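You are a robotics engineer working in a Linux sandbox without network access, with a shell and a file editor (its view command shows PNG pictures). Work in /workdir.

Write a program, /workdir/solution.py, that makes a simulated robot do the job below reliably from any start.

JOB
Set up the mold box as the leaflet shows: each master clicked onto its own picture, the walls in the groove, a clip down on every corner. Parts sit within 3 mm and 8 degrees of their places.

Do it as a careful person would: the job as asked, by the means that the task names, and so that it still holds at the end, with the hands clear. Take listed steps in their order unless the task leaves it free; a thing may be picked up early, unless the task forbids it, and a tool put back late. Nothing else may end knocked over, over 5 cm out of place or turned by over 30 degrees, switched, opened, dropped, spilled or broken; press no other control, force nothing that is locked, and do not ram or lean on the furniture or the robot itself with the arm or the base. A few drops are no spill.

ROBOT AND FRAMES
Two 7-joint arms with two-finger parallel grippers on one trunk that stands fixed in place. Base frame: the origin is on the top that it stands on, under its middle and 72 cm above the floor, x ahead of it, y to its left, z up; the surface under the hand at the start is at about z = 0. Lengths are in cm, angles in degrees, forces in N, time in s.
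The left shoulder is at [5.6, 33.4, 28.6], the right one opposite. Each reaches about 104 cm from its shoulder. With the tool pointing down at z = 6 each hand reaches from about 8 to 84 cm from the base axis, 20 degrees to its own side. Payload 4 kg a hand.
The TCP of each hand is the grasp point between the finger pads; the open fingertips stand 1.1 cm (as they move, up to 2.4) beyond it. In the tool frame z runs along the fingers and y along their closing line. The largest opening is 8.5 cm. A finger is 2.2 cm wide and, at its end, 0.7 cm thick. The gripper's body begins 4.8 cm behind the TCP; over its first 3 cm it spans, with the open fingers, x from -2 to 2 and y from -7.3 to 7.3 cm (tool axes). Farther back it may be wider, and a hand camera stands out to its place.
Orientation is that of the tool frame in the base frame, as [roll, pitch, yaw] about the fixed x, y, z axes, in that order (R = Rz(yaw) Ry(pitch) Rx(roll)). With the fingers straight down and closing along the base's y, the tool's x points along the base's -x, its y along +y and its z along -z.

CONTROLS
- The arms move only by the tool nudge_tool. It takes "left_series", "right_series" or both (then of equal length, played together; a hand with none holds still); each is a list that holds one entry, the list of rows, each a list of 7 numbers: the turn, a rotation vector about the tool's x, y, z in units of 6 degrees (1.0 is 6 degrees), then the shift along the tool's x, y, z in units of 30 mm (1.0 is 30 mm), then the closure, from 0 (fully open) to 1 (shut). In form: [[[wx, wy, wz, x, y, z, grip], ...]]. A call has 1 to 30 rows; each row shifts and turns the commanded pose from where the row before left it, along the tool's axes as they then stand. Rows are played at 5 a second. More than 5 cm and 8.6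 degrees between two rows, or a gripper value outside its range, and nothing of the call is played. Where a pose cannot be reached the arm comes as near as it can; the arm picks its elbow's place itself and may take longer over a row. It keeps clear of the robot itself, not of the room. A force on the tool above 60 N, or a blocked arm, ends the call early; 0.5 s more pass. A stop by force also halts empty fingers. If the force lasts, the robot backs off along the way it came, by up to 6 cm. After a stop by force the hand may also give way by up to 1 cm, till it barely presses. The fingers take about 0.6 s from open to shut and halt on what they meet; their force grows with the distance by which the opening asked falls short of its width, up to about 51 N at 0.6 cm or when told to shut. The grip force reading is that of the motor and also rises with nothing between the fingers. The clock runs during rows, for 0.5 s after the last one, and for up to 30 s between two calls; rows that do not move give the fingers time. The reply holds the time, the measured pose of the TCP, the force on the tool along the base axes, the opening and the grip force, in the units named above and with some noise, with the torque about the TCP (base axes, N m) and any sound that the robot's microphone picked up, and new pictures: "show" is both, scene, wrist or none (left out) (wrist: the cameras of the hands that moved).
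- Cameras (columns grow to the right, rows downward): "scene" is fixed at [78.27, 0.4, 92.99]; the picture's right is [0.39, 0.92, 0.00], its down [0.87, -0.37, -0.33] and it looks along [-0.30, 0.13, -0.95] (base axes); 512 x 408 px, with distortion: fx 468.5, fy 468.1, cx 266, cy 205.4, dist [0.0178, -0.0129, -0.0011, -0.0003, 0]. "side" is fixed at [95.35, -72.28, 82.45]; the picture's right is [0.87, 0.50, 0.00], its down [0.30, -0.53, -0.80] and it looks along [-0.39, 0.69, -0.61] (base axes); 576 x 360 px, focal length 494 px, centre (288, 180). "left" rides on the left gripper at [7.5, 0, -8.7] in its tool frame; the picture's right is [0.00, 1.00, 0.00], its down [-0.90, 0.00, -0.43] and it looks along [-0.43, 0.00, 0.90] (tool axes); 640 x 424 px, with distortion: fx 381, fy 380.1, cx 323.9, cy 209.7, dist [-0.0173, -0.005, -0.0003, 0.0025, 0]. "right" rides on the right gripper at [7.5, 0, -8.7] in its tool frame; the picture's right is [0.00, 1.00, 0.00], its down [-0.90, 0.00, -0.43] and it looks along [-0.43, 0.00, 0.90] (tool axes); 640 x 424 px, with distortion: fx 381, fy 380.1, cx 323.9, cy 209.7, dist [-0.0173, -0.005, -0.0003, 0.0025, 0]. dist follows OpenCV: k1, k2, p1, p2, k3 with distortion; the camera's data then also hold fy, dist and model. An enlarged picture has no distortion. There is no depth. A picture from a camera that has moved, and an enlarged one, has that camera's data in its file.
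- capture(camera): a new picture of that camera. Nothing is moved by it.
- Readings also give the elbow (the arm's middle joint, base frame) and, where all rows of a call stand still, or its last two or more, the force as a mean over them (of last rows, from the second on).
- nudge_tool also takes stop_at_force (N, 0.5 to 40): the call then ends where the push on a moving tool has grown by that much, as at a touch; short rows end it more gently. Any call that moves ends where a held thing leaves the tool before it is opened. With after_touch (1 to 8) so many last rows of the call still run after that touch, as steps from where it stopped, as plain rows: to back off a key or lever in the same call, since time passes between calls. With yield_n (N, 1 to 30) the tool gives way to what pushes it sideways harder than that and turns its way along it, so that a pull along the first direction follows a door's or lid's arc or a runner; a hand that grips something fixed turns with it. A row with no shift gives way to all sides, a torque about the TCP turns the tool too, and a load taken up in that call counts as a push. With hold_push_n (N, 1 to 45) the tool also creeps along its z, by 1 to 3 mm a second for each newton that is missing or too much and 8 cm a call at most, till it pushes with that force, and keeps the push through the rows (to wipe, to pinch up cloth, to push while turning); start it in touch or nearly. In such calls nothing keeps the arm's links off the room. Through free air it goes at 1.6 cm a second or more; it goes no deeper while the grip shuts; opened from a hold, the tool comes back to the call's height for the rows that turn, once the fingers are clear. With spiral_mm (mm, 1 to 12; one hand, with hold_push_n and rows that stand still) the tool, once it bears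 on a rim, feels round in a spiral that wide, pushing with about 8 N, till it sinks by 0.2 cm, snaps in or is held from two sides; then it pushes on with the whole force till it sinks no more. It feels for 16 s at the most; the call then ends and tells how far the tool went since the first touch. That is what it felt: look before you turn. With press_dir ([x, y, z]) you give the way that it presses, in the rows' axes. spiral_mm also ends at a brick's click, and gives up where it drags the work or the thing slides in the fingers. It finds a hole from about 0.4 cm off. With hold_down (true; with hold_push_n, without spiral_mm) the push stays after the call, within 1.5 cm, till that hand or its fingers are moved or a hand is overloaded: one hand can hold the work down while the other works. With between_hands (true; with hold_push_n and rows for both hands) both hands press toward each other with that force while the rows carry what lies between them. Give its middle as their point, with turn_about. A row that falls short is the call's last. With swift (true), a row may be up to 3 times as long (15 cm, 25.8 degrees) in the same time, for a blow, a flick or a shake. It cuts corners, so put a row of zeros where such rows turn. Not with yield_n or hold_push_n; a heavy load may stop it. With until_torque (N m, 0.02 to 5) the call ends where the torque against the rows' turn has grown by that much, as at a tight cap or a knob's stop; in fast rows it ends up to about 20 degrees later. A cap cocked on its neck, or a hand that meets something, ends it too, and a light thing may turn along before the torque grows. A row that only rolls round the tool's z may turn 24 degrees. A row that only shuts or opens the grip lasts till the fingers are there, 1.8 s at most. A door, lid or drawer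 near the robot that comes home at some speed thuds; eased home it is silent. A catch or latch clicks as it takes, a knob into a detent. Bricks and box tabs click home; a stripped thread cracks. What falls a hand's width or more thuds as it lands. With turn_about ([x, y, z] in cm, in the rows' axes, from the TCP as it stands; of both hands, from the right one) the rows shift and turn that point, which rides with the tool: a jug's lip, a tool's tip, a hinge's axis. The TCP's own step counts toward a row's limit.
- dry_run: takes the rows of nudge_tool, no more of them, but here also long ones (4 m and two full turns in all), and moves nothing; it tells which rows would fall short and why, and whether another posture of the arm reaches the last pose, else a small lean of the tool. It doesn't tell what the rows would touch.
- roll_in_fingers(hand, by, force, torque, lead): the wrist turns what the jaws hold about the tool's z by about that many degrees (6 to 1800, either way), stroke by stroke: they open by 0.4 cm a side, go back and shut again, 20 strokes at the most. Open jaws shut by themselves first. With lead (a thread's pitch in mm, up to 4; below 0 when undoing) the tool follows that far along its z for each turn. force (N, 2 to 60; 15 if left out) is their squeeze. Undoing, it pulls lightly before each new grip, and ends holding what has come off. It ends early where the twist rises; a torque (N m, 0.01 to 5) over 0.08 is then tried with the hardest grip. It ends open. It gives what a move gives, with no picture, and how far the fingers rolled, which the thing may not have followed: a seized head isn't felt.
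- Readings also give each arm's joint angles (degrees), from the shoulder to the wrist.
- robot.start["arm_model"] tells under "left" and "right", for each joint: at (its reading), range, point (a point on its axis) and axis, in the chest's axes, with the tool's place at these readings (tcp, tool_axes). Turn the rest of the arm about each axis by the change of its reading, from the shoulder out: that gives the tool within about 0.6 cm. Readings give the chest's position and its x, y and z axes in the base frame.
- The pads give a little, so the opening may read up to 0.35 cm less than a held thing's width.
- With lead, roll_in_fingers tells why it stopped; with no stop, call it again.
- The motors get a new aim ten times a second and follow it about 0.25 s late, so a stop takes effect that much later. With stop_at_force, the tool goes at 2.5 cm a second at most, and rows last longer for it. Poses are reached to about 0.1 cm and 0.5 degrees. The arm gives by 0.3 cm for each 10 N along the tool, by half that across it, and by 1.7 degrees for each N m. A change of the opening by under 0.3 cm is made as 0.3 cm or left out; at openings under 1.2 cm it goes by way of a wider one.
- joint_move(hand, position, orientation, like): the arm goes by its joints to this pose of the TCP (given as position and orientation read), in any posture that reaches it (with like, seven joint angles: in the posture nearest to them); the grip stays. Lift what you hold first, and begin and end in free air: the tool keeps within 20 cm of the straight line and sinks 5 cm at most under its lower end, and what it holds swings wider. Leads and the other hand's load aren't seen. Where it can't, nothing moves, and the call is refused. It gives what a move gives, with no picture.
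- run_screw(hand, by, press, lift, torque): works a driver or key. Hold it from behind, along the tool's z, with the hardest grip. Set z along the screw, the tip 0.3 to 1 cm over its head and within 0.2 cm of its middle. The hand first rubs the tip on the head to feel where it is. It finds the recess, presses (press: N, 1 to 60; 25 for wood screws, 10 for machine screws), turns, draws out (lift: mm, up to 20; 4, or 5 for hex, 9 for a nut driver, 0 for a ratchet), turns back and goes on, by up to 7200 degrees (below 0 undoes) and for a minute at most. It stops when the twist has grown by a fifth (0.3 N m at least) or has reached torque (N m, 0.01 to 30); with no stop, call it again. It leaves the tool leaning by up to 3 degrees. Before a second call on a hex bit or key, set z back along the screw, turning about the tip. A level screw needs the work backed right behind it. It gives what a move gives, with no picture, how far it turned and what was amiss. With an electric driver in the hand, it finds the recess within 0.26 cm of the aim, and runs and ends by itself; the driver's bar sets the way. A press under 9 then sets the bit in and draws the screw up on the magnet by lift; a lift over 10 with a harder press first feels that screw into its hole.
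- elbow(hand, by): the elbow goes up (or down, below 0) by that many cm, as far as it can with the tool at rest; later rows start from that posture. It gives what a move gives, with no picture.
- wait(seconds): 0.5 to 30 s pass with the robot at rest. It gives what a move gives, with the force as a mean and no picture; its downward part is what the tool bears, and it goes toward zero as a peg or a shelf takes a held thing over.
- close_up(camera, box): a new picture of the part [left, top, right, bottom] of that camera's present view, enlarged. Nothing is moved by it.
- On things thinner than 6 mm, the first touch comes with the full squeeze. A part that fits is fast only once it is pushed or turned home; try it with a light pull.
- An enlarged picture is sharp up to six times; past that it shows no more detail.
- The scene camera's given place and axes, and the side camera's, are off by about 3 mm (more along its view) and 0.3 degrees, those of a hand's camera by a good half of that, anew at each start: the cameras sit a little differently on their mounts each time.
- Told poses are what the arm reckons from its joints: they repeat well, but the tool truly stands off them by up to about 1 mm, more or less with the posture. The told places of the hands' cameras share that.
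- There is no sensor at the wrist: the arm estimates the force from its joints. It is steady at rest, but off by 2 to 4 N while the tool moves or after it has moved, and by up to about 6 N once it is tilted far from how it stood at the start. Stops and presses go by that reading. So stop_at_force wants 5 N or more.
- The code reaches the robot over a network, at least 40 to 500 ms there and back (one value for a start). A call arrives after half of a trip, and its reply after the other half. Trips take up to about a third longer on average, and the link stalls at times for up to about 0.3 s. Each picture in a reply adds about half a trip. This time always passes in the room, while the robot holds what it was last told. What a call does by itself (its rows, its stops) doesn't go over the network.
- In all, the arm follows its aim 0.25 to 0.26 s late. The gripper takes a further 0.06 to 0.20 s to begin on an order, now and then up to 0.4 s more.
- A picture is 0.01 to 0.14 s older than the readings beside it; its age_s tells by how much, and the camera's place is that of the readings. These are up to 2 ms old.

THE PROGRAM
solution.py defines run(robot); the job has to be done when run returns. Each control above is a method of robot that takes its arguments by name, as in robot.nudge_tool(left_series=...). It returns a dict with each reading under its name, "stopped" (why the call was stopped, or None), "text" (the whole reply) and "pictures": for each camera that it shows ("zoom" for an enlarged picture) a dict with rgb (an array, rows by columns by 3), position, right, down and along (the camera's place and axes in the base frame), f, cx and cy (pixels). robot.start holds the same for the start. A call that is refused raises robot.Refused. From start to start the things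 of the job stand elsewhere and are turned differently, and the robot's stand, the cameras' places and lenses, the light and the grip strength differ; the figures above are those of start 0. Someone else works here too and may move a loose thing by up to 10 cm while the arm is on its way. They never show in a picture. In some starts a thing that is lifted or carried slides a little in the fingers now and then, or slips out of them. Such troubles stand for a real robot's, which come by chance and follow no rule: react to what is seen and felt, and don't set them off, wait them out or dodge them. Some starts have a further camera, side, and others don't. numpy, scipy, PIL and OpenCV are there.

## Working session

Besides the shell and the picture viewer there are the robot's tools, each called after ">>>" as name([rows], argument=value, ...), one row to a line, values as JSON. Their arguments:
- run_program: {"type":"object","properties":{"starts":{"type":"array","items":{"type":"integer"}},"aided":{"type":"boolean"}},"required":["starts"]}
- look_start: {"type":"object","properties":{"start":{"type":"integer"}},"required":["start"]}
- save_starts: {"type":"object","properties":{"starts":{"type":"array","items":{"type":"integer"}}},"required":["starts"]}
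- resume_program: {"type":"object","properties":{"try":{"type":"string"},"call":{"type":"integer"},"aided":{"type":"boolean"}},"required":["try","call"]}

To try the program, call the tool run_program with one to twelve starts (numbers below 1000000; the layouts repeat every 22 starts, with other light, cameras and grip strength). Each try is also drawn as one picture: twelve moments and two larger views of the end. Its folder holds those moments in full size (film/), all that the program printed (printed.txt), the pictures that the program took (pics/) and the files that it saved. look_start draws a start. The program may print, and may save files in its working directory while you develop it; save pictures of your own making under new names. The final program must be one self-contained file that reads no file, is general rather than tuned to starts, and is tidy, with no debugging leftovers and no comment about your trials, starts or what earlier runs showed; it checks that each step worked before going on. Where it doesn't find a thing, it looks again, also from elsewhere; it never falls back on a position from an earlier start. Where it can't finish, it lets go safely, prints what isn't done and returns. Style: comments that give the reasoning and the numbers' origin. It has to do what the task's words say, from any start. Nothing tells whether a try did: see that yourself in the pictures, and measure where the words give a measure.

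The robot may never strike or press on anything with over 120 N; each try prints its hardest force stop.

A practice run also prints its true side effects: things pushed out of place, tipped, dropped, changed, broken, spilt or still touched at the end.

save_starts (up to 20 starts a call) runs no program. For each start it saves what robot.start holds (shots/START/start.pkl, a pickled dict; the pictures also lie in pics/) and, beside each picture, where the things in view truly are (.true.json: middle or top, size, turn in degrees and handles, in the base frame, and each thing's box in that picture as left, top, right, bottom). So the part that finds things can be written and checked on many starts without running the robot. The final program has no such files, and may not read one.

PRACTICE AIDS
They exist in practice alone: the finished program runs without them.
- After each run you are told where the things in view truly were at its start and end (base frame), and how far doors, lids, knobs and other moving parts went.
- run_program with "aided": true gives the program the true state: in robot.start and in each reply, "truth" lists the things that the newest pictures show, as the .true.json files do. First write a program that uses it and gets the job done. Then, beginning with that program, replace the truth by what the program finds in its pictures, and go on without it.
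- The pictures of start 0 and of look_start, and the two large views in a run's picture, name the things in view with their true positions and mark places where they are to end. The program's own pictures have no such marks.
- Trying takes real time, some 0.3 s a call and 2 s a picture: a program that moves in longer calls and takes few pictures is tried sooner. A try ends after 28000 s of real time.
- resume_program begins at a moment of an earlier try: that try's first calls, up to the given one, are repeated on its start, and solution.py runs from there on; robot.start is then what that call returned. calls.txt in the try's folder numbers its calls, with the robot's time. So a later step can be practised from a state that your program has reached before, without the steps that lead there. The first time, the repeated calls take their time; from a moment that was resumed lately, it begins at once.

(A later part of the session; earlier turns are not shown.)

```bash
cd /workdir && wc -l src/*.py && cat src/80_job.py
```

```text
    16 src/00_head.py
   117 src/10_pose.py
   183 src/20_shapes.py
   302 src/30_vision.py
   225 src/40_robot.py
   255 src/50_bench.py
    85 src/60_grips.py
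   234 src/70_survey.py
   613 src/80_job.py
  2030 total


# -------------------------------------------------------------------------------- the job

STIFFNESS = 19.0  # N for each cm that the tool is held back from its aim
PRESS = 50  # push fits take up to 45 N, and the force is read only to a few N
ROOM = 0.3  # kept between the hand and other things, where there is a choice
BUILDING_SITE = Box.between((-GROOVE_X - 0.6, -GROOVE_Y - 0.6, 0), (GROOVE_X + 0.6, GROOVE_Y + 0.6, 5))
MOST_GOES = 12  # for one seat; turning a part over and showing its socket take up to four


def upright(pose):
    return pose.tilt() < 8


def lean(tool):
    return angle_between(tool.R[:, 2], -Z)


def rising(tool):
    """The way out from a grip: upward, but along the pads."""
    return unit(Z - tool.R[:, 1] * tool.R[2, 1])


def takeovers(kind, boxes):
    """The grips from a part's top that keep clear of the hand that holds it, cheapest first."""
    return sorted((grip for grip in GRIPS[kind] if grip.pose.R[2, 2] < -0.99 and gap(grip.boxes(grip.pose), boxes) > 0.08),
                  key=lambda grip: grip.cost)


class Job(Robot):
    # Planning

    def cost(self, hand, grip, tool, part, room):
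        """What it costs to have the tool at this pose; infinite if it doesn't fit there."""
        strain = hand.strain(tool)
        if strain == np.inf or self.bench.clearance(grip.boxes(tool) + [hand.upper_arm(tool)], part) < room:
            return np.inf
        return strain + (lean(tool) / 45) ** 2

    def blindness(self, hand, tool, part):
        """The share of the part that walls hide from the hand's camera."""
        points, eye = part.pose(part.shape.points[::9]), (tool @ hand.camera.mount).p
        return np.any([np.zeros(len(points), bool)] + [other.box.hides(points, eye) for other in self.bench.parts
                                                       if other.kind in WALLS and other is not part], 0).mean()

    def picks(self, part, suits, room):
        """The ways to take the part where it lies, as (cost, hand, grip), cheapest first."""
        ways = []
        for grip in GRIPS[part.kind]:
            up = part.pose.R[2] @ grip.pose.R
            if up[2] < -0.45 and abs(up[1]) < 0.45:  # leaning up to about 60 degrees, and 27 across the pads
                tool = part.pose @ grip.pose
                ways += [(grip.cost + hand.strain(tool) + 0.3 * hand.parked + 2 * abs(up[1]) + (lean(tool) / 45) ** 2,
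                          hand, grip) for hand in self.hands if grip.cost < 2 or not upright(part.pose)]
        for cost, hand, grip in sorted(ways, key=lambda way: way[0]):
            if cost < np.inf and suits(grip) and self.cost(hand, grip, part.pose @ grip.pose, part, room) < np.inf:
                # One mishap may be chance; after more, another way is tried.
                cost += 2 * self.blindness(hand, part.pose @ grip.pose, part) + 1.5 * max(self.mishaps[hand, grip] - 1, 0)
                yield cost, hand, grip

    def release_pose(self, part, seat):
        return (self.bench.plate @ seat).shifted(CLIP_LEFT_TO_PRESS * (part.kind == "clip") * Z)

    def seatings(self, hand, grip, part, seat, held):
        """The turns of the seat that a hand holding the part so can serve, as (cost, seat)."""
        twins = [seat] if part.kind == "star" and part.keyed else [seat @ Pose(R=S) for S in part.shape.symmetry]
        ways = [(self.cost(hand, grip, self.release_pose(part, twin) @ held.inverse(), part, -0.15), twin) for twin in twins]
        return sorted((way for way in ways if way[0] < np.inf), key=lambda way: way[0])

    def free_places(self, part):
        """Roomy places on the board, those near the plate first."""
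        places = self.bench.board(lattice(np.arange(-24, 25, 3), np.arange(-11, 12, 2), 0))
        obstacles = self.bench.obstacles(part)
        scores = [min(gap([Box(Pose(p), (0, 0, 0))], obstacles), 5.5) - 0.03 * np.linalg.norm(p - self.bench.plate.p)
                  - 0.03 * np.linalg.norm(p - part.pose.p) for p in places]
        chosen = []
        for p in places[np.argsort(scores)[::-1]]:
            if len(chosen) < 3 and all(np.linalg.norm(p - other) > 8 for other in chosen):
                chosen.append(p)
        return chosen

    def restings(self, hand, grip, part, places, held, room):
        """Where a hand holding the part so can stand it upright, as (cost, the part's pose)."""
        if part.kind in WALLS:
            poses = [holder.pose @ HOLDER.pose.inverse() @ flat(0, 0, 0, yaw) for holder in self.bench.holders
                     if all(gap([holder], [other.box]) > 0 for other in self.bench.parts if other is not part)
                     for yaw in (0, 180)]
        else:
            tipped = stood(part.shape, held.inverse())
            poses = [Pose(p, self.bench.plate.R @ turn(yaw * Z)) @ tipped for p in places for yaw in range(0, 360, 30)]
        ways = [(self.cost(hand, grip, pose.shifted(TOUCH_DOWN * Z) @ held.inverse(), part, room)
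                 + turned(pose, self.bench.plate) / 200, pose) for pose in poses if lean(pose @ held.inverse()) < 70]
        return sorted((way for way in ways if way[0] < np.inf), key=lambda way: way[0])

    def plan(self, parts, seat=None):
        """Which of these parts to take, with which hand and grip, and whether it can go straight
        to the seat. If not it is first stood upright somewhere else, by one hand or by both."""
        for room in (ROOM, 0.05):
            ways = [(cost + more, part, hand, grip, self.release_pose(part, twin))
                    for part in parts if seat and upright(part.pose)
                    for cost, hand, grip in self.picks(part, lambda grip: grip.neat, room)
                    for more, twin in self.seatings(hand, grip, part, seat, grip.pose.inverse())[:1]]
            if way := self.first_in_reach(ways):
                return *way, "seat"
            ways = [(cost + more, part, hand, grip, pose) for part in parts for places in [self.free_places(part)]
                    for cost, hand, grip in itertools.islice(self.picks(part, lambda grip: grip.can_stand(part.shape), room), 16)
                    for more, pose in self.restings(hand, grip, part, places, grip.pose.inverse(), room)[:1]]
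            if way := self.first_in_reach(ways):
                return *way, "rest"
            ways = [(cost, part, hand, grip, part.pose) for part in parts if part.pose.tilt() > 60
                    for cost, hand, grip in itertools.islice(
                        self.picks(part, lambda grip: takeovers(part.kind, grip.boxes(grip.pose)), room), 6)]
            if way := self.first_in_reach(ways):
                return *way, "pass"
        return None

    def first_in_reach(self, ways):
        for cost, part, hand, grip, goal in sorted(ways, key=lambda way: way[0])[:10]:
            start, end = part.pose @ grip.pose, goal @ grip.pose
            self.park(self.other(hand))
            if hand.can_pass(start.raised(14), start, start.raised(14), end.raised(14), end):
                dbg('plan', part.kind, hand.side, round(cost, 2), 'grip', D(grip.pose), round(grip.width, 2), 'twists', round(hand.twist(start)), round(hand.twist(end)), 'leans', round(lean(start)), round(lean(end)))  #dbg
                return part, hand, grip
            dbg('out of reach', hand.side, round(hand.twist(start)), round(hand.twist(end)))  #dbg
        return None

    # Taking hold

    def vantage(self, hand, part, tool):
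        """A pose above the grip from which the hand's camera sees the whole part."""
        if part.kind in WALLS and upright(part.pose):  # its ends show only from the side
            poses = [tool.shifted(tool.R @ (-1, side, -11.5)) for side in (-8, 8)]
        else:
            poses = [tool.shifted(-6.5 * tool.R[:, 2]).raised(tool.p[2] + 6.5)]
        poses = [pose for pose in poses if self.bench.clearance(hand.boxes(pose), part) > 1 and hand.strain(pose) < np.inf]
        return min(poses, key=hand.strain, default=tool.shifted(6.5 * Z))

    def look_closely(self, hand, part):
        view = self.sight_part(hand.camera, part)
        if not view:
            self.forget(part)
            raise Setback(f"the {part.kind} isn't where it was")
        return view

    def pick(self, part, hand, grip):
        """Takes hold of the part. Returns False if a close look shows that the plan doesn't fit it."""
        shape, planned, tool = part.shape, part.pose, part.pose @ grip.pose
        roomy = self.bench.clearance(moved(fingers(grip.width, grip.width + 4 * SPARE), tool), part) > ROOM
        opening = grip.width + (4 if roomy else 2) * SPARE + 0.1
        hand.jaws(opening)
        self.travel(hand, self.vantage(hand, part, tool))
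        far = self.look_closely(hand, part)
        if part.shape is not shape or not alike(shape, part.pose, planned, 0.8, 12):
            return False
        level, wall = abs(part.pose.R[2]).max() > 0.999, part.kind in WALLS
        shape, standing = EXACT[part.kind], wall and upright(part.pose)
        if standing:
            part.pose = refine(shape, slid(shape, [part.pose], far, square(0.4, 0.04)), [far], FINE, SLIDING)
            dbg('outline', round(Fit(shape, part.pose, [far]).quality, 2), D(part.pose), view=far, items=[(shape, part.pose)])  #dbg
        tool = part.pose @ grip.pose
        above = (3.0 if standing else 2.0) * rising(tool)
        hand.move(tool.shifted(above).raised(hand.pose.p[2]), tool.shifted(above))
        near = self.picture_of(hand.camera, part.pose(shape.corners), 0.8, part)
        if wall and level:
            pose = refine(shape, part.pose, [near] if standing else [far, near], COARSE[1:] + FINE, SLIDING)
        else:  # two views give the height as this arm reckons it, which may be 1 mm off the true one
            pose = refine(shape, part.pose, [far, near], COARSE[2:] + FINE, motions([Z] if level else [X, Y, Z], [X, Y, Z]))
        dbg('near', round(Fit(shape, pose, [near]).quality, 2), D(pose), D(part.pose.inverse() @ pose), view=near, items=[(shape, pose)])  #dbg
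        if Fit(shape, pose, [near]).quality < CONVINCING[part.kind] - 0.15:
            raise Setback(f"the {part.kind} has moved")
        part.pose, tool = pose, pose @ grip.pose
        self.bench.note_holder(part)
        if wall and level and not standing:  # its edges are so low that the tips may as well brush the ground
            tool = tool.shifted(-0.08 * Z)
        hand.settle(tool.shifted(above), 0.12)
        if hand.feel(tool, 10, 0.5):
            raise Setback(f"the fingers met something beside the {part.kind}")
        hand.settle(tool, 0.06)
        hand.jaws(0)
        dbg('gripped', hand.opening, round(grip.width, 2), hand.reading('grip_force'), hand.reading('wrist_force'))  #dbg
        if not -0.4 < hand.opening - grip.width < 0.2 and (grip.neat or hand.opening < 0.3):
            hand.jaws(opening)
            raise Setback(f"the fingers missed the {part.kind}")
        self.note_load(hand, part, grip)
        hand.move(hand.pose.shifted(above), step=1.0)
        return True

    def note_load(self, hand, part, grip):
        """Finds how the part sits in the hand after the pads have pushed it straight."""
        held = hand.pose.inverse() @ part.pose
        squared = turn(swing(held.R @ grip.pose.R[:, 1], Y)) @ held.R
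        hand.load = Load(part, Pose(held.p - Y * (held.p + squared @ grip.pose.p)[1], squared), hand.opening, grip)
        if part.kind not in WALLS:
            self.check_load(hand, SLIDING)

    def check_load(self, hand, freedom=None):
        """Looks how the load sits in the fingers, and takes that into account.

        The camera tells depth poorly, so the load is allowed only the given freedom, or none
        along the fingers, unless a free fit is clearly better. A wall is seen edge-on, which
        shows only how it sits across the pads.
        """
        load, shape = hand.load, EXACT[hand.load.part.kind]
        view = self.picture_of(hand.camera, (hand.pose @ load.held)(shape.corners), 1.0, load.part)
        pose, (x, y, z) = hand.pose @ load.held, hand.pose.R.T

        def fitted(guess, freedom):
            return Fit(shape, refine(shape, guess, [view], COARSE[2:] + FINE, freedom), [view])

        if load.part.kind in WALLS:
            fit = fitted(pose, motions([z], [y]))
        else:
            freedom = motions([z], [x, y]) if freedom is None else freedom
            shifts = square(0.8, 0.05)[:, :2] @ freedom[1:, 3:]
            fit = best([fitted(guess, freedom) for guess in (pose, slid(shape, [pose], view, shifts))])
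            guesses = [fit.pose]
            if fit.quality < 0.8:
                guesses += [slid(shape, [Pose(pose.p + deeper * z, turn(angle * y) @ pose.R)], view, shifts)
                            for deeper in (0, 0.4) for angle in range(-30, 31, 10)]
            free = best([fitted(guess, np.eye(6)) for guess in guesses])
            dbg('load0', round(fit.quality, 2), round(free.quality, 2))  #dbg
            fit = free if free.quality > fit.quality + 0.06 else fit
        dbg('load', round(fit.quality, 2), D(Pose((hand.pose.inverse() @ fit.pose).p - load.held.p, (hand.pose.inverse() @ fit.pose).R @ load.held.R.T)), hand.opening, truth(load.part.kind, pose), D(fit.pose), view=view, items=[(shape, fit.pose)])  #dbg
        if fit.quality < CONVINCING[load.part.kind] - 0.2:
            raise Setback(f"the {load.part.kind} has turned in the fingers")
        load.held = hand.pose.inverse() @ fit.pose

    def way_out(self, part):
        """The level step that gives a lying part most room, without taking it deeper into anything."""
        frame = flat(*part.pose.p[:2], 0, heading(part.pose.R[:, 0]))
        corners = frame.inverse()(part.pose(part.shape.corners))
        outline, low = Box.between(corners.min(0), corners.max(0)).moved(frame), corners[:, 2].min()
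        obstacles = [box for box in self.bench.obstacles(part) + [BOARD.box.moved(self.bench.board)]
                     if box.pose.p[2] + box.half[2] > low + 0.4]
        ways = []
        for angle, length in itertools.product(range(0, 360, 15), (3, 6, 9)):
            step = length * turn(angle * Z) @ X
            gaps = np.array([[gap([outline.moved(Pose(t * step))], [box]) for box in obstacles] for t in np.linspace(0, 1, 6)])
            if (gaps > np.minimum(gaps[0], 0.4) - 0.1).all():
                uneven = np.ptp(self.bench.ground(frame(corners) + step))
                ways.append((min(gaps[-1].min(), 3.5) - 0.1 * length - 3 * uneven, angle, step))
        return max(ways)[2] if ways else None

    def drag(self, part):
        """Slides a part that can't be gripped where it lies, with the shut fingertips on top of it."""
        step = self.way_out(part)
        if step is None or part.kind in WALLS and upright(part.pose) or self.bench.hover(part.shape, part.pose) > 1.5:
< truncated lines 260-324 >
...ers):
                pose = Pose(middle + height * Z, R @ offer.R.T)
                ours, theirs = pose @ load.held.inverse(), pose @ offer
                if ours.R[2, 2] < 0.2 and ours.R[1, 2] * giver.outward < 0.1:
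                    ways.append((giver.strain(ours) + taker.strain(theirs) + height / 4, index, ours, theirs))
        obstacles = [OVER_ALL, LEAFLET.moved(self.bench.leaflet)]
        for cost, index, ours, theirs in sorted(ways, key=lambda way: way[0]):
            short = theirs.shifted(-6 * theirs.R[:, 2])
            if (cost < np.inf and gap(giver.boxes(ours) + taker.boxes(short), obstacles) > 1
                    and giver.can_pass(*self.route(giver, ours)) and taker.can_pass(short)):
                dbg('meet', round(cost, 2), np.round(ours.p), round(giver.twist(ours)), round(taker.twist(theirs)), 'leans', round(lean(ours)), round(lean(theirs)))  #dbg
                self.travel(giver, ours)
                self.check_load(giver)
                self.travel(taker, short.shifted(-6 * theirs.R[:, 2]), alone=False)
                taker.move(short)
                return index
        raise Setback("the hands find no way to meet")

    def sight_offer(self, giver):
        """The other hand's picture of the load, and the load's pose as that hand reckons it."""
        shape, pose, freedom = EXACT[giver.load.part.kind], giver.pose @ giver.load.held, np.eye(6)
        view = self.other(giver).camera.zoom(pose(shape.corners), 1.0)
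        view.blockers += moved(fingers(giver.opening + 0.1, giver.opening + 0.1), giver.pose)
        axes = view.camera.R
        if giver.load.part.kind in WALLS:  # the pads on its edges have squared the rest
            axes, freedom = pose.R, motions([pose.R[:, 2]], pose.R.T[:2])
        near = slid(shape, [pose], view, square(0.8, 0.05) @ axes.T)
        fit = Fit(shape, refine(shape, near, [view], COARSE + FINE, freedom), [view])
        dbg('offer', round(fit.quality, 2), D(pose.inverse() @ fit.pose), view=view, items=[(shape, fit.pose)])  #dbg
        if fit.quality < 0.45:
            raise Setback(f"the {giver.load.part.kind} doesn't show to the other hand")
        return view, fit.pose

    def read_socket(self, hand):
        """The star looks the same in five turns, but its square socket fits the peg in only one."""
        self.other(hand).jaws(FULL_OPENING)
        self.meet(hand, [Pose((0, 0, -1), turn(yaw * Z)) for yaw in range(0, 360, 30)])
        view, pose = self.sight_offer(hand)
        turns = [Pose(R=S) for S in hand.load.part.shape.symmetry]
        qualities = [Fit(SOCKET, refine(SOCKET, pose @ twin, [view], FINE, motions([], [X, Y, Z])), [view], 0.02).quality
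                     for twin in turns]
        dbg('socket', np.round(qualities, 2), view=view, items=[(SOCKET, pose @ turns[np.argmax(qualities)])])  #dbg
        hand.load.held = hand.load.held @ turns[np.argmax(qualities)]
        hand.load.part.keyed = True
        self.withdraw(self.other(hand))

    def withdraw(self, hand):
        hand.move(hand.pose.shifted(-6 * hand.pose.R[:, 2]), step=2)
        self.park(hand)

    def hand_over(self, giver):
        """Passes a part that lay upside down or flat to the other hand, which takes it from its top."""
        taker, load, part = self.other(giver), giver.load, giver.load.part
        grips = takeovers(part.kind, load.grip.boxes(load.grip.pose))[:6]
        taker.jaws(max(grip.width for grip in grips) + 2.0)
        grip = grips[self.meet(giver, [grip.pose for grip in grips])]
        for _ in range(2):
            tool = self.sight_offer(giver)[1] @ grip.pose
            taker.settle(tool.shifted(-2.0 * tool.R[:, 2]), 0.06)
        if taker.feel(tool):
            raise Setback("the hands touched each other")
        taker.settle(tool, 0.06)
        taker.jaws(0)
        dbg('taken', taker.opening, grip.width, D(grip.pose), taker.reading('wrist_force'))  #dbg
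        if taker.opening < 0.3:
            raise Setback(f"the other hand missed the {part.kind}")
        giver.load, taker.load = None, Load(part, grip.pose.inverse(), taker.opening, grip)
        giver.jaws(load.width + 2 * SPARE)
        self.withdraw(giver)
        return taker

    # Putting in place

    def watch_plate(self, hand):
        load = hand.load and hand.load.part.shape.box.moved(hand.pose @ hand.load.held)
        pose = self.sight_plate(hand.camera, self.bench.plate, load)
        if not pose:
            raise Setback("the plate isn't where it was")
        self.bench.put_plate(pose)

    def insert(self, hand, seat):
        """Lowers the load into its seat until it rests there, or until the fingers are in the way."""
        load, part = hand.load, hand.load.part
        # How high above its seat the part first meets what it has to slide into.
        entry = {"long wall": GROOVE_DEPTH, "short wall": 2 * WALL_HALF, "clip": CLIP_SLOT}.get(part.kind, PEG_HEIGHT)
        home, wall = CLIP_LEFT_TO_PRESS * (part.kind == "clip"), part.kind in WALLS
        # A master rests 1 mm above its click, and 5 mm above it on top of its peg. A wall may have
        # slid down in the fingers unseen, so anything less than the groove's depth counts as in.
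        margin = GROOVE_DEPTH - 0.12 if wall else max(home + 0.15, 0.28)
        start = entry + (0.9 if wall else 0.3)

        def tool(height, along=0.0):
            return self.bench.plate @ seat @ Pose((along, 0, height)) @ load.held.inverse()

        def height():
            return (hand.pose @ load.held).p[2] - (self.bench.plate @ seat).p[2]

        hand.snapped = False
        self.travel(hand, tool(entry + 2.0))
        # A wall's place along the pads is the least sure; its chamfers catch the groove from 0.17 cm off.
        for along in (0, 0.2, -0.2, 0.4, -0.4) if wall else (0, 0):
            self.watch_plate(hand)
            self.check_load(hand)
            hand.settle(tool(entry + 1.5, along), 0.15)
            if hand.feel(tool(start, along)):
                break
            hand.settle(tool(start, along))
            hand.feel(tool(home - 0.2, along), step=0.2)
            dbg('lowered', part.kind, round(height(), 2), hand.reading('wrist_force'), hand.reading('torque'), D(tool(height()).inverse() @ hand.pose), said(hand))  #dbg
            if height() > margin and part.kind in PEG_X:
                hand.stay(5, hold_push_n=12, spiral_mm=3)
                dbg('spiral', round(height(), 2), hand.reading('wrist_force'), D(tool(height()).inverse() @ hand.pose), said(hand))  #dbg
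            if height() <= margin:
                return
            hand.move(tool(entry + 2.0, along), step=1.5)
        part.keyed = part.kind != "star"
        raise Setback(f"the {part.kind} doesn't go in")

    def press(self, hand, part):
        """Pushes the part with the shut fingertips, harder and harder until it is home.

        Under a push the arm gives upward and outward, about its shoulder. Each step aims as
        much inward, and gives way to any push from the side, so the loose plate isn't dragged.
        """
        top = part.pose(part.shape.box.half * Z) + fingertip(0) * Z

        def push():
            return hand.reading("wrist_force")[2]

        def home():  # masters click; a clip only has to be down, to within the height's accuracy
            return hand.snapped or part.kind == "clip" and push() > 12 and -0.35 < hand.pose.p[2] - top[2] < 0.15

        hand.snapped = False
        hand.jaws(0)
        tool = Pose(top, tool_axes(yaw_and_lean(hand.pose.R)[0]))
        hand.settle(tool.shifted(1.5 * Z), 0.15)
        hand.feel(tool.shifted(-0.2 * Z))
        hand.stay(3)
        idle, arm = hand.reading("wrist_force") * (1, 1, 0), top - hand.shoulder
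        inward = (arm * (1, 1, 0)) * arm[2] / (arm[:2] @ arm[:2]) - Z
        dbg('touch', np.round(hand.pose.p - top, 2), hand.reading('wrist_force'))  #dbg
        steps = []
        while not home() and push() < PRESS and len(steps) < 12 and hand.pose.p[2] > top[2] - 0.35:
            steps.append(min(9, PRESS + 3 - push()) / STIFFNESS * inward
                         + (hand.reading("wrist_force") * (1, 1, 0) - idle) / (2 * STIFFNESS))
            hand.move(hand.pose.shifted(steps[-1]))
        dbg('press', len(steps), np.round(hand.pose.p - top, 2), hand.reading('wrist_force'), hand.snapped)  #dbg
        part.home = home()
        hand.move(hand.pose.shifted(-sum(steps)), hand.pose.shifted(3 * Z - sum(steps)), step=1.0)
        if not part.home:
            part.seat = None
            raise Setback(f"the {part.kind} wasn't pressed home")
        dbg('SEATED', part.kind, truth(part.kind, part.pose))  #dbg

    def place(self, hand, seat):
        part, held = hand.load.part, hand.load.held
        try:
            self.insert(hand, seat)
            self.ease(hand)
            hand.load = None
        finally:  # also a part that slips out over its seat is first looked for there
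            if not hand.load and np.linalg.norm(((hand.pose @ held).p - (self.bench.plate @ seat).p)[:2]) < 1.5:
                part.seat, part.home = seat, hand.snapped or part.kind in WALLS  # walls stand loosely
        self.let_go(hand)
        self.watch_plate(hand)
        if not hand.snapped and not self.sits(hand.camera, part):
            raise Setback(f"the {part.kind} doesn't show in its place")
        if not part.home:
            self.press(hand, part)
        else: dbg('SEATED', part.kind, truth(part.kind, part.pose))  #dbg

    def fill(self, kind, seat):
        """One go at getting a part of this kind nearer to this seat."""
        for part in self.bench.seated():
            if not part.home:
                hand = self.handiest(part.pose.p)
                self.travel(hand, hand.facing(part.pose.p + 8 * Z, 150))
                self.watch_plate(hand)
                return self.press(hand, part)
        loose = self.bench.loose
        strays = [part for part in loose if gap([part.box], [BUILDING_SITE.moved(self.bench.plate)]) < 0]
        parts = [part for part in strays or loose if part.kind == kind]
        neighbours = [other for other in loose if other.kind not in WALLS and other not in parts
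                      and any(gap([part.box], [other.box]) < 3 for part in parts)]
        plan = self.plan(parts, seat) or self.plan(strays + neighbours)
        if not plan:
            for part in parts + strays:
                if not part.seen_close:
                    hand = self.handiest(part.pose.p)
                    self.travel(hand, self.overlook(hand, part.pose.p, 13, 150))
                    self.look_closely(hand, part)
                    return
                if self.drag(part):
                    raise Setback(f"the {part.kind} had to be slid into the open")
            for part in parts:
                self.forget(part)
            raise Setback(f"no {kind} can be taken")
        try:
            self.carry_out(*plan, seat)
        except Setback:
            self.mishaps[plan[1:3]] += 1
            raise

    def carry_out(self, part, hand, grip, purpose, seat):
        if not self.pick(part, hand, grip):
            return
        if purpose == "pass":
            hand = self.hand_over(hand)
        if purpose == "seat":
            if not part.keyed:
                self.read_socket(hand)
            for _, twin in self.seatings(hand, grip, part, seat, hand.load.held)[:1]:
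                return self.place(hand, twin)
        self.rest(hand)

    # Setbacks and checks

    def set_down(self, hand):
        """Puts down whatever the hand holds, however it holds it."""
        part = hand.load.part
        hand.load.width = hand.opening
        hand.move(hand.pose.shifted(3 * rising(hand.pose)), step=1.0)
        try:
            return self.rest(hand)
        except Setback:
            if not hand.load:
                raise
        hand.load.width = hand.opening
        tool = hand.pose if lean(hand.pose) < 40 else hand.facing(hand.pose.p, 160)
        tool = Pose(self.free_places(part)[0], tool.R)
        self.travel(hand, tool.shifted(11 * Z))
        hand.feel(tool, 6)
        self.let_go(hand)
        part.keyed = part.kind != "star"

    def free_hands(self):
        """Empties and parks both hands, the empty one first since it may be in the other's way."""
        for hand in sorted(self.hands, key=lambda hand: bool(hand.load)):
            if hand.load:
                self.set_down(hand)
                self.park(hand)
            elif not hand.parked:
                self.withdraw(hand)

    def inspect(self):
        """Checks that what hasn't clicked in is still in its seat. Returns whether it all is."""
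        hand = self.handiest(self.bench.plate.p)
        doubted = [part for part in self.bench.seated() if not (part.home and part.kind in PEG_X)]
        for twist in (60, 150, 240):
            if doubted:
                self.travel(hand, self.overlook(hand, self.bench.plate.p, 18, twist))
                self.watch_plate(hand)
                doubted = [part for part in doubted if not self.sits(hand.camera, part)]
        for part in doubted:
            part.seat, part.home = None, False
        return not doubted

    def open_seats(self):
        return [(kind, seat) for kind, seat in SEATS
                if not any(part.home and np.allclose(part.seat.p, seat.p) for part in self.bench.seated())]

    def work(self):
        """Fills the seats in the leaflet's order, with a fresh look round after each setback."""
        goes = collections.Counter()
        surveyed = False
        while goes[len(self.open_seats())] < MOST_GOES:
            goes[len(self.open_seats())] += 1
            try:
                if not surveyed:
                    if self.bench.leaflet:
                        self.free_hands()
                    if self.oriented:
                        self.find_plate()
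                        self.inspect()
                    else:
                        self.get_bearings()
                    self.survey()
                    surveyed = True
                if self.open_seats():
                    self.fill(*self.open_seats()[0])
                elif self.inspect():
                    return self.free_hands()
                else:
                    raise Setback("a part has left its place")
            except (Setback, self.robot.Refused) as setback:
                print("Setback:", setback)
                dbg('SETBACK', setback, [(h.opening, said(h)) for h in self.hands])  #dbg
                surveyed = False
                if too_many(): break  #dbg
        self.give_up()

    def give_up(self):
        for _ in range(3):
            with contextlib.suppress(Setback, self.robot.Refused):
                self.free_hands()
        print("Not done:", ", ".join(kind for kind, _ in self.open_seats()) or "the last check")


def run(robot):
    robot = wrap(robot)  #dbg
    Job(robot).work()
```

```bash
cd /workdir && sed -n 255,330p src/80_job.py
```

```text
        cost, hand, tool = min(ways, key=lambda way: way[0], default=(np.inf, None, None))
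        if cost == np.inf:
            return False
        hand.jaws(0)
        self.travel(hand, tool.shifted(1.5 * Z))
        hand.feel(Pose(part.pose.p + (fingertip(0) - 0.3) * Z, tool.R))
        hand.play(rows_through(hand.path([hand.pose.shifted(step)], 0.5), hand.closure), hold_push_n=8)
        dbg('dragged', part.kind, np.round(step, 1), D(tool.inverse() @ hand.pose), said(hand), truth(part.kind, part.pose))  #dbg
        hand.move(hand.pose.shifted(3 * Z), step=1.5)
        part.pose = part.pose.shifted(step)
        return True

    # Letting go

    def ease(self, hand):
        """Takes the push off the tool, which would otherwise spring down when it lets go."""
        for _ in range(4):
            push = hand.reading("wrist_force")[2]
            if push < 6:
                break
            hand.move(hand.pose.shifted((push - 3) / STIFFNESS * Z))

    def let_go(self, hand):
        if hand.load:
            self.ease(hand)
            hand.load.part.pose, hand.load = hand.pose @ hand.load.held, None
        hand.jaws(hand.opening + 2 * SPARE + 0.1)
        hand.move(hand.pose.shifted(3.5 * rising(hand.pose)), step=1.5)

    def rest(self, hand):
        """Stands the load upright on a free part of the board, or a wall in a holder."""
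        load, part = hand.load, hand.load.part
        ways = self.restings(hand, load.grip, part, self.free_places(part), load.held, -0.5)
        roomy = self.restings(hand, load.grip, part, self.free_places(part), load.held, ROOM)
        if not ways:
            raise Setback(f"there is no place to put the {part.kind} down")
        pose = (roomy or ways)[0][1]
        self.travel(hand, (pose @ load.held.inverse()).shifted(3 * Z))
        self.check_load(hand)
        tool = pose @ load.held.inverse()
        hand.settle(tool.shifted(2.8 * Z), 0.06 if part.kind in WALLS else 0.15)
        hand.feel(tool.shifted(-0.5 * Z), 6)
        if part.kind in WALLS and hand.pose.p[2] > tool.p[2] + 1.2:  # on the holder's rim
            hand.stay(5, hold_push_n=8, spiral_mm=3)
            dbg('spiral', D(tool.inverse() @ hand.pose), said(hand))  #dbg
        dbg('rested', part.kind, D(tool.inverse() @ hand.pose), truth(part.kind, pose))  #dbg
        self.let_go(hand)
        part.pose = pose.levelled().shifted(-self.bench.hover(part.shape, pose.levelled()) * Z)

    # Both hands

    def meet(self, giver, offers):
        """Holds the load out so that the other hand can be in one of the offered poses (given in
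        the part's frame), and brings that hand to 6 cm short of it. Returns that offer's index."""
        taker, load, ways = self.other(giver), giver.load, []
        middle = np.array([max(self.bench.board.p[0] + 3, 50), np.clip(self.bench.board.p[1], -8, 8), 0])
        for height, slant, yaw in itertools.product((16, 19, 24), (90, 45, 0), range(0, 360, 15)):
            R = tool_axes(yaw, -taker.outward * slant * X)
            for index, offer in enumerate(offers):
                pose = Pose(middle + height * Z, R @ offer.R.T)
                ours, theirs = pose @ load.held.inverse(), pose @ offer
                if ours.R[2, 2] < 0.2 and ours.R[1, 2] * giver.outward < 0.1:
                    ways.append((giver.strain(ours) + taker.strain(theirs) + height / 4, index, ours, theirs))
        obstacles = [OVER_ALL, LEAFLET.moved(self.bench.leaflet)]
        for cost, index, ours, theirs in sorted(ways, key=lambda way: way[0]):
            short = theirs.shifted(-6 * theirs.R[:, 2])
            if (cost < np.inf and gap(giver.boxes(ours) + taker.boxes(short), obstacles) > 1
                    and giver.can_pass(*self.route(giver, ours)) and taker.can_pass(short)):
                dbg('meet', round(cost, 2), np.round(ours.p), round(giver.twist(ours)), round(taker.twist(theirs)), 'leans', round(lean(ours)), round(lean(theirs)))  #dbg
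                self.travel(giver, ours)
                self.check_load(giver)
                self.travel(taker, short.shifted(-6 * theirs.R[:, 2]), alone=False)
                taker.move(short)
                return index
        raise Setback("the hands find no way to meet")
```

```bash
cd /workdir && cat src/00_head.py src/40_robot.py src/10_pose.py
```

```text
"""Set up the mold box: masters onto their pegs, walls into the groove, clips on the corners.

Everything is located by fitting the edges of small 3-D models to pictures. Lengths are in
cm and angles in degrees; a part's frame sits in its middle, with z up when it is upright.
"""
import collections
import contextlib
import copy
import functools
import itertools

import cv2
import numpy as np
from scipy.optimize import least_squares
from scipy.spatial.transform import Rotation


# ---------------------------------------------------------------------------------- robot

class Setback(Exception):
    """A step didn't go as planned; the job goes on after a fresh look."""


FULL_OPENING = 8.5
WRIST = 28.0  # from the TCP back to the wrist's joints
UPPER_ARM, FOREARM = 42.1, 31.4


def fingertip(opening):
    """How far the fingertips stand beyond the TCP; each swings on a link 5.75 cm long."""
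    return np.sqrt(5.75 ** 2 - (opening / 2 - 0.55) ** 2) - 3.3


def fingers(narrow, wide):
    """Boxes in the tool frame around pads, finger ends and links, between two openings."""
    tip, inner, outer = fingertip(narrow), narrow / 2, wide / 2
    return [box for s in (-1, 1) for box in (
        Box.between((-1.1, s * inner, tip - 3.75), (1.1, s * (outer + 0.7), tip)),
        Box.between((-0.8, s * inner, tip - 3.75), (0.8, s * (outer + 1.35), tip - 0.55)),
        Box.between((-2.0, s * inner, -7.8), (2.0, s * (outer + 3.2), tip - 3.75)))]


HAND_BODY = [Box.between((-4.6, -4.6, -WRIST - 4), (4.6, 4.6, -5.5)),
             Box.between((-7.0, -3.5, -13.0), (0.0, 3.5, -7.0)),
             Box.between((0.0, -4.6, -18.0), (10.5, 4.6, -6.5))]  # the camera


def tool_axes(yaw, lean=(0, 0, 0)):
    return turn(lean) @ turn(yaw * Z) @ DOWN


def yaw_and_lean(R):
    lean = swing(-Z, R[:, 2])
    return heading((turn(-lean) @ R @ DOWN)[:, 0]), lean


def rows_through(poses, closure):
    return [[*(turn_vector(a.R.T @ b.R) / 6).tolist(), *((b.p - a.p) @ a.R / 3).tolist(), closure]
            for a, b in zip(poses, poses[1:])]


class Camera:
    """A fixed camera, or with a hand the one that rides on it."""

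    def __init__(self, robot, name, hand=None):
        self.robot, self.name, self.hand = robot, name, hand
        self.frame = View(robot.start["pictures"][name])
        self.mount = hand.pose.inverse() @ self.frame.told if hand else self.frame.told
        self.correction = Pose()

    def whole(self):
        return self.view(self.robot.capture(camera=self.name), self.name)

    def zoom(self, points, margin):
        """An enlarged picture that shows the points with margin cm around them."""
        self.frame.camera = self.hand.pose @ self.mount if self.hand else self.mount
        points = np.reshape(points, (-1, 3))
        pixels = self.frame.project(points)
        border = margin * self.frame.f / np.linalg.norm(points.mean(0) - self.frame.camera.p)
        box = np.clip([pixels.min(0) - border, pixels.max(0) + border], 0, self.frame.size)
        if (box[1] - box[0]).min() < 12:
            return self.whole()
        return self.view(self.robot.close_up(camera=self.name, box=box.astype(int).ravel().tolist()), "zoom")

    def view(self, reply, name):
        view = View(reply["pictures"][name], self.correction)
        if self.hand:
            self.hand.correct(view.told @ self.mount.inverse())
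            # The pads overlap what they hold by about 1 mm each.
            view.blockers = moved(fingers(self.hand.opening - 0.25 * (self.hand.opening > 1), self.hand.opening), self.hand.pose)
        return view


class Hand:
    """One arm. Its moves start from the measured pose, so a repeated move closes the loop."""

    def __init__(self, robot, side):
        self.robot, self.side = robot, side
        self.snapped = False
        self.error = Pose()
        self.note(robot.start)
        self.outward = 1 if side == "left" else -1
        self.shoulder = self.reply["chest position"] + np.array(self.reply["arm_model"][side]["point"][1])
        self.closure = 0.0
        self.parked = False
        self.load = None
        self.camera = Camera(robot, side, self)

    def reading(self, name):
        return np.array(self.reply[f"{self.side}_{name}"], float)

    def note(self, reply):
        self.reply = reply
        self.reckoned = Pose(self.reading("position"),
                             Rotation.from_euler("xyz", self.reading("orientation"), degrees=True).as_matrix())
        self.pose = Pose(self.reckoned.p + self.error.p, self.error.R @ self.reckoned.R)
        self.snapped |= "snap" in reply["text"] or "click" in reply["text"]

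    def correct(self, pose):
        """The readings and the camera's told pose differ by about 1 mm, with the posture. Things
        are measured by the camera, so the readings that follow are shifted to agree with it."""
        self.error = Pose(pose.p - self.reckoned.p, pose.R @ self.reckoned.R.T)
        self.pose = pose

    @property
    def opening(self):
        return float(self.reading("gripper_width"))

    def boxes(self, pose):
        """The room that the hand and its load take up in this pose."""
        boxes = fingers(self.opening, self.opening) + HAND_BODY
        if self.load:
            boxes.append(self.load.part.shape.box.moved(self.load.held))
        return moved(boxes, pose)

    def limbs(self, pose):
        """Upper arm and forearm as vectors, with the elbow straight up."""
        reach = pose.p - WRIST * pose.R[:, 2] - self.shoulder
        span = np.linalg.norm(reach)
        rise = np.arccos(min((UPPER_ARM ** 2 + span ** 2 - FOREARM ** 2) / (2 * UPPER_ARM * span), 0.999))
        upper = UPPER_ARM * turn(np.degrees(rise) * unit(np.cross(reach, Z))) @ unit(reach)
        return upper, reach - upper

    def upper_arm(self, pose):
        upper = self.limbs(pose)[0]
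        return Box(Pose(self.shoulder + 0.6 * upper, turn(swing(X, upper))), (0.4 * UPPER_ARM, 4, 4))

    def twist(self, pose, near=160):
        """The tool's turn about its own axis. The last joint reads about 160 less this."""
        twist = self.outward * heading(-self.limbs(pose)[1] @ pose.R)
        return (twist - near + 180) % 360 - 180 + near

    def strain(self, pose):
        """0 for a comfortable pose, 1 and more near a joint's limit, infinite beyond it."""
        upper, forearm = self.limbs(pose)
        # Each row: a measure, where it begins to be uncomfortable, and its limit.
        shares = [(value - easy) / (limit - easy) for value, easy, limit in (
            (np.linalg.norm(upper + forearm), 55, 72.5),
            (np.linalg.norm(upper + forearm), 38, 26),
            (abs(self.twist(pose) - 160), 110, 150),
            (angle_between(forearm, pose.R[:, 2]), 95, 114),
            (angle_between(forearm, pose.R[:, 2]), 30, 12))]
        return np.inf if max(shares) > 1 else 2 * (np.maximum(shares, 0) ** 2).sum()

    def facing(self, p, twist):
        """The pose with the fingers down at p and this twist."""
        return Pose(p, tool_axes(heading(p - self.shoulder) + self.outward * twist))

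    def path(self, stops, step=4.0, angle=8.0):
        """Poses from the present one through the stops, turning the way the last joint allows."""
        poses = [self.pose]
        twist = self.twist(self.pose, 160 - self.reading("joint angles")[6])
        for a, b in zip(poses + stops, stops):
            (yaw, lean), (end_yaw, end_lean) = yaw_and_lean(a.R), yaw_and_lean(b.R)

            def between(t, spin):
                return Pose(a.p + t * (b.p - a.p), tool_axes(yaw + t * spin, lean + t * (end_lean - lean)))

            spin, start = (end_yaw - yaw + 180) % 360 - 180, twist
            for t in (0.25, 0.5, 0.75, 1):
                twist = self.twist(between(t, spin), twist)
            if abs(twist - start) > 15:
                spin += self.outward * (self.twist(b) - twist)
                twist = self.twist(b)
            count = int(max(np.linalg.norm(b.p - a.p) / step,
                            (abs(spin) + np.linalg.norm(end_lean - lean)) / angle)) + 1
            poses += [between(t, spin) for t in np.linspace(0, 1, count + 1)[1:]]
        return poses

    def can_pass(self, *stops):
        """Asks the robot whether the arm could go through these poses."""
        for coarseness in (1, 2, 4):
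            rows = rows_through(self.path(list(stops), 15 * coarseness, 40 * coarseness), self.closure)
            if len(rows) <= 30:
                break
        try:
            return "fall short" not in self.robot.dry_run(**{f"{self.side}_series": [rows]})["text"]
        except self.robot.Refused:
            return True  # too long to be tried; each move checks its own arrival

    def play(self, rows, **options):
        """Plays rows and returns why they were stopped, or None."""
        self.parked = False
        for i in range(0, len(rows), 30):
            self.note(self.robot.nudge_tool(**{f"{self.side}_series": [rows[i:i + 30]]}, **options))
            if self.load and abs(self.opening - self.load.width) > 0.2:
                part = self.load.part
                part.keyed = part.kind != "star"
                if self.opening < 0.25:
                    self.load = None
                raise Setback(f"the {part.kind} slipped {'in' if self.load else 'out of'} the fingers")
            if self.reply["stopped"]:
                return self.reply["stopped"]
        return None

    def stay(self, count, **options):
        return self.play([[0.0] * 6 + [self.closure]] * count, **options)

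    def move(self, *stops, step=4.0):
        """A move through free air."""
        poses = self.path(list(stops), step)
        stopped = self.play(rows_through(poses + poses[-1:] * 2, self.closure))  # two rows to come to rest
        if stopped:
            raise Setback(f"the {self.side} arm was stopped: {stopped}")

    def settle(self, goal, within=0.03):
        """Repeats a move until the joints' friction no longer holds the tool off the goal."""
        for _ in range(5):
            if np.linalg.norm(goal.p - self.pose.p) < within and turned(goal, self.pose) < 15 * within:
                return
            self.move(goal)
        if np.linalg.norm(goal.p - self.pose.p) > within + 0.5 or turned(goal, self.pose) > 15 * within + 4:
            raise Setback(f"the {self.side} arm doesn't reach its goal")

    def feel(self, goal, force=7, step=0.3):
        """Goes slowly towards the goal, and tells whether it met something on the way."""
        return self.play(rows_through(self.path([goal], step), self.closure), stop_at_force=force) is not None

    def jaws(self, opening):
        self.closure = float(np.clip(1 - opening / FULL_OPENING, 0, 1))
        self.stay(3)

# ---------------------------------------------------------------------------------- poses

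X, Y, Z = np.eye(3)
DOWN = np.diag([-1.0, 1.0, -1.0])  # the tool's axes with the fingers down, closing along y


def unit(v):
    return v / np.maximum(np.linalg.norm(v, axis=-1, keepdims=True), 1e-12)


def turn(vector):
    """The rotation matrix of a rotation vector in degrees."""
    return Rotation.from_rotvec(vector, degrees=True).as_matrix()


def turn_vector(R):
    return Rotation.from_matrix(R).as_rotvec(degrees=True)


def angle_between(a, b):
    return np.degrees(np.arccos(np.clip(unit(a) @ unit(b), -1, 1)))


def swing(a, b):
    """The rotation vector that takes direction a to direction b by the shortest way."""
    axis = np.cross(a, b)
    if np.linalg.norm(axis) < 1e-9:
        axis = np.cross(a, X if abs(unit(a)[0]) < 0.9 else Y)
    return unit(axis) * angle_between(a, b)


def heading(v):
    return np.degrees(np.arctan2(v[1], v[0]))


class Pose:
    """A rigid placement; a @ b chains two of them, and pose(points) maps points."""

    def __init__(self, p=(0, 0, 0), R=np.eye(3)):
        self.p, self.R = np.array(p, float), np.array(R, float)

    def __matmul__(self, other):
        return Pose(self(other.p), self.R @ other.R)

    def __call__(self, points):
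        return np.asarray(points, float) @ self.R.T + self.p

    def inverse(self):
        return Pose(-self.R.T @ self.p, self.R.T)

    def shifted(self, step):
        return Pose(self.p + step, self.R)

    def raised(self, height):
        """The pose, lifted to this height if it is lower."""
        return self.shifted(max(height - self.p[2], 0) * Z)

    def tilt(self):
        return angle_between(self.R[:, 2], Z)

    def levelled(self):
        return Pose(self.p, turn(swing(self.R[:, 2], Z)) @ self.R)


def flat(x, y, z, yaw=0.0):
    return Pose((x, y, z), turn(yaw * Z))


def turned(a, b):
    """The angle between two poses."""
    return np.degrees(np.arccos(np.clip((np.trace(a.R.T @ b.R) - 1) / 2, -1, 1)))


def mean_pose(poses):
    return Pose(np.mean([pose.p for pose in poses], 0), Rotation.from_matrix([pose.R for pose in poses]).mean().as_matrix())


class Box:
    """An oriented box, as an obstacle or as something that hides edges."""

    def __init__(self, pose, half):
        self.pose, self.half = pose, np.array(half, float)

    @staticmethod
    def between(low, high):
        low, high = np.array(low, float), np.array(high, float)
        return Box(Pose((low + high) / 2), abs(high - low) / 2)

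    def moved(self, pose):
        return Box(pose @ self.pose, self.half)

    def hides(self, points, eye):
        """For each point, whether the box cuts its line of sight from the eye."""
        back = self.pose.inverse()
        start = back(eye)
        ray = back(points) - start
        ray[abs(ray) < 1e-9] = 1e-9
        a, b = (-self.half - start) / ray, (self.half - start) / ray
        enter, leave = np.minimum(a, b).max(1), np.maximum(a, b).min(1)
        return (enter < leave) & (enter < 1) & (leave > 0)


def moved(boxes, pose):
    return [box.moved(pose) for box in boxes]


def gap(ours, theirs):
    """A lower bound of the least distance between two sets of boxes (separating axes)."""
    Ra, pa, ha = (np.array(v)[:, None] for v in zip(*[(b.pose.R.T, b.pose.p, b.half) for b in ours]))
    Rb, pb, hb = (np.array(v)[None] for v in zip(*[(b.pose.R.T, b.pose.p, b.half) for b in theirs]))
    Ra, Rb = np.broadcast_arrays(Ra, Rb)
    crossed = np.cross(Ra[:, :, :, None], Rb[:, :, None]).reshape(*Ra.shape[:2], 9, 3)
    axes = np.concatenate([Ra, Rb, unit(crossed + 1e-9 * Z)], axis=2)
    reach = sum((abs(axes @ R.swapaxes(2, 3)) * h[:, :, None]).sum(3) for R, h in ((Ra, ha), (Rb, hb)))
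    return (abs(axes @ (pb - pa)[..., None])[..., 0] - reach).max(2).min()
```

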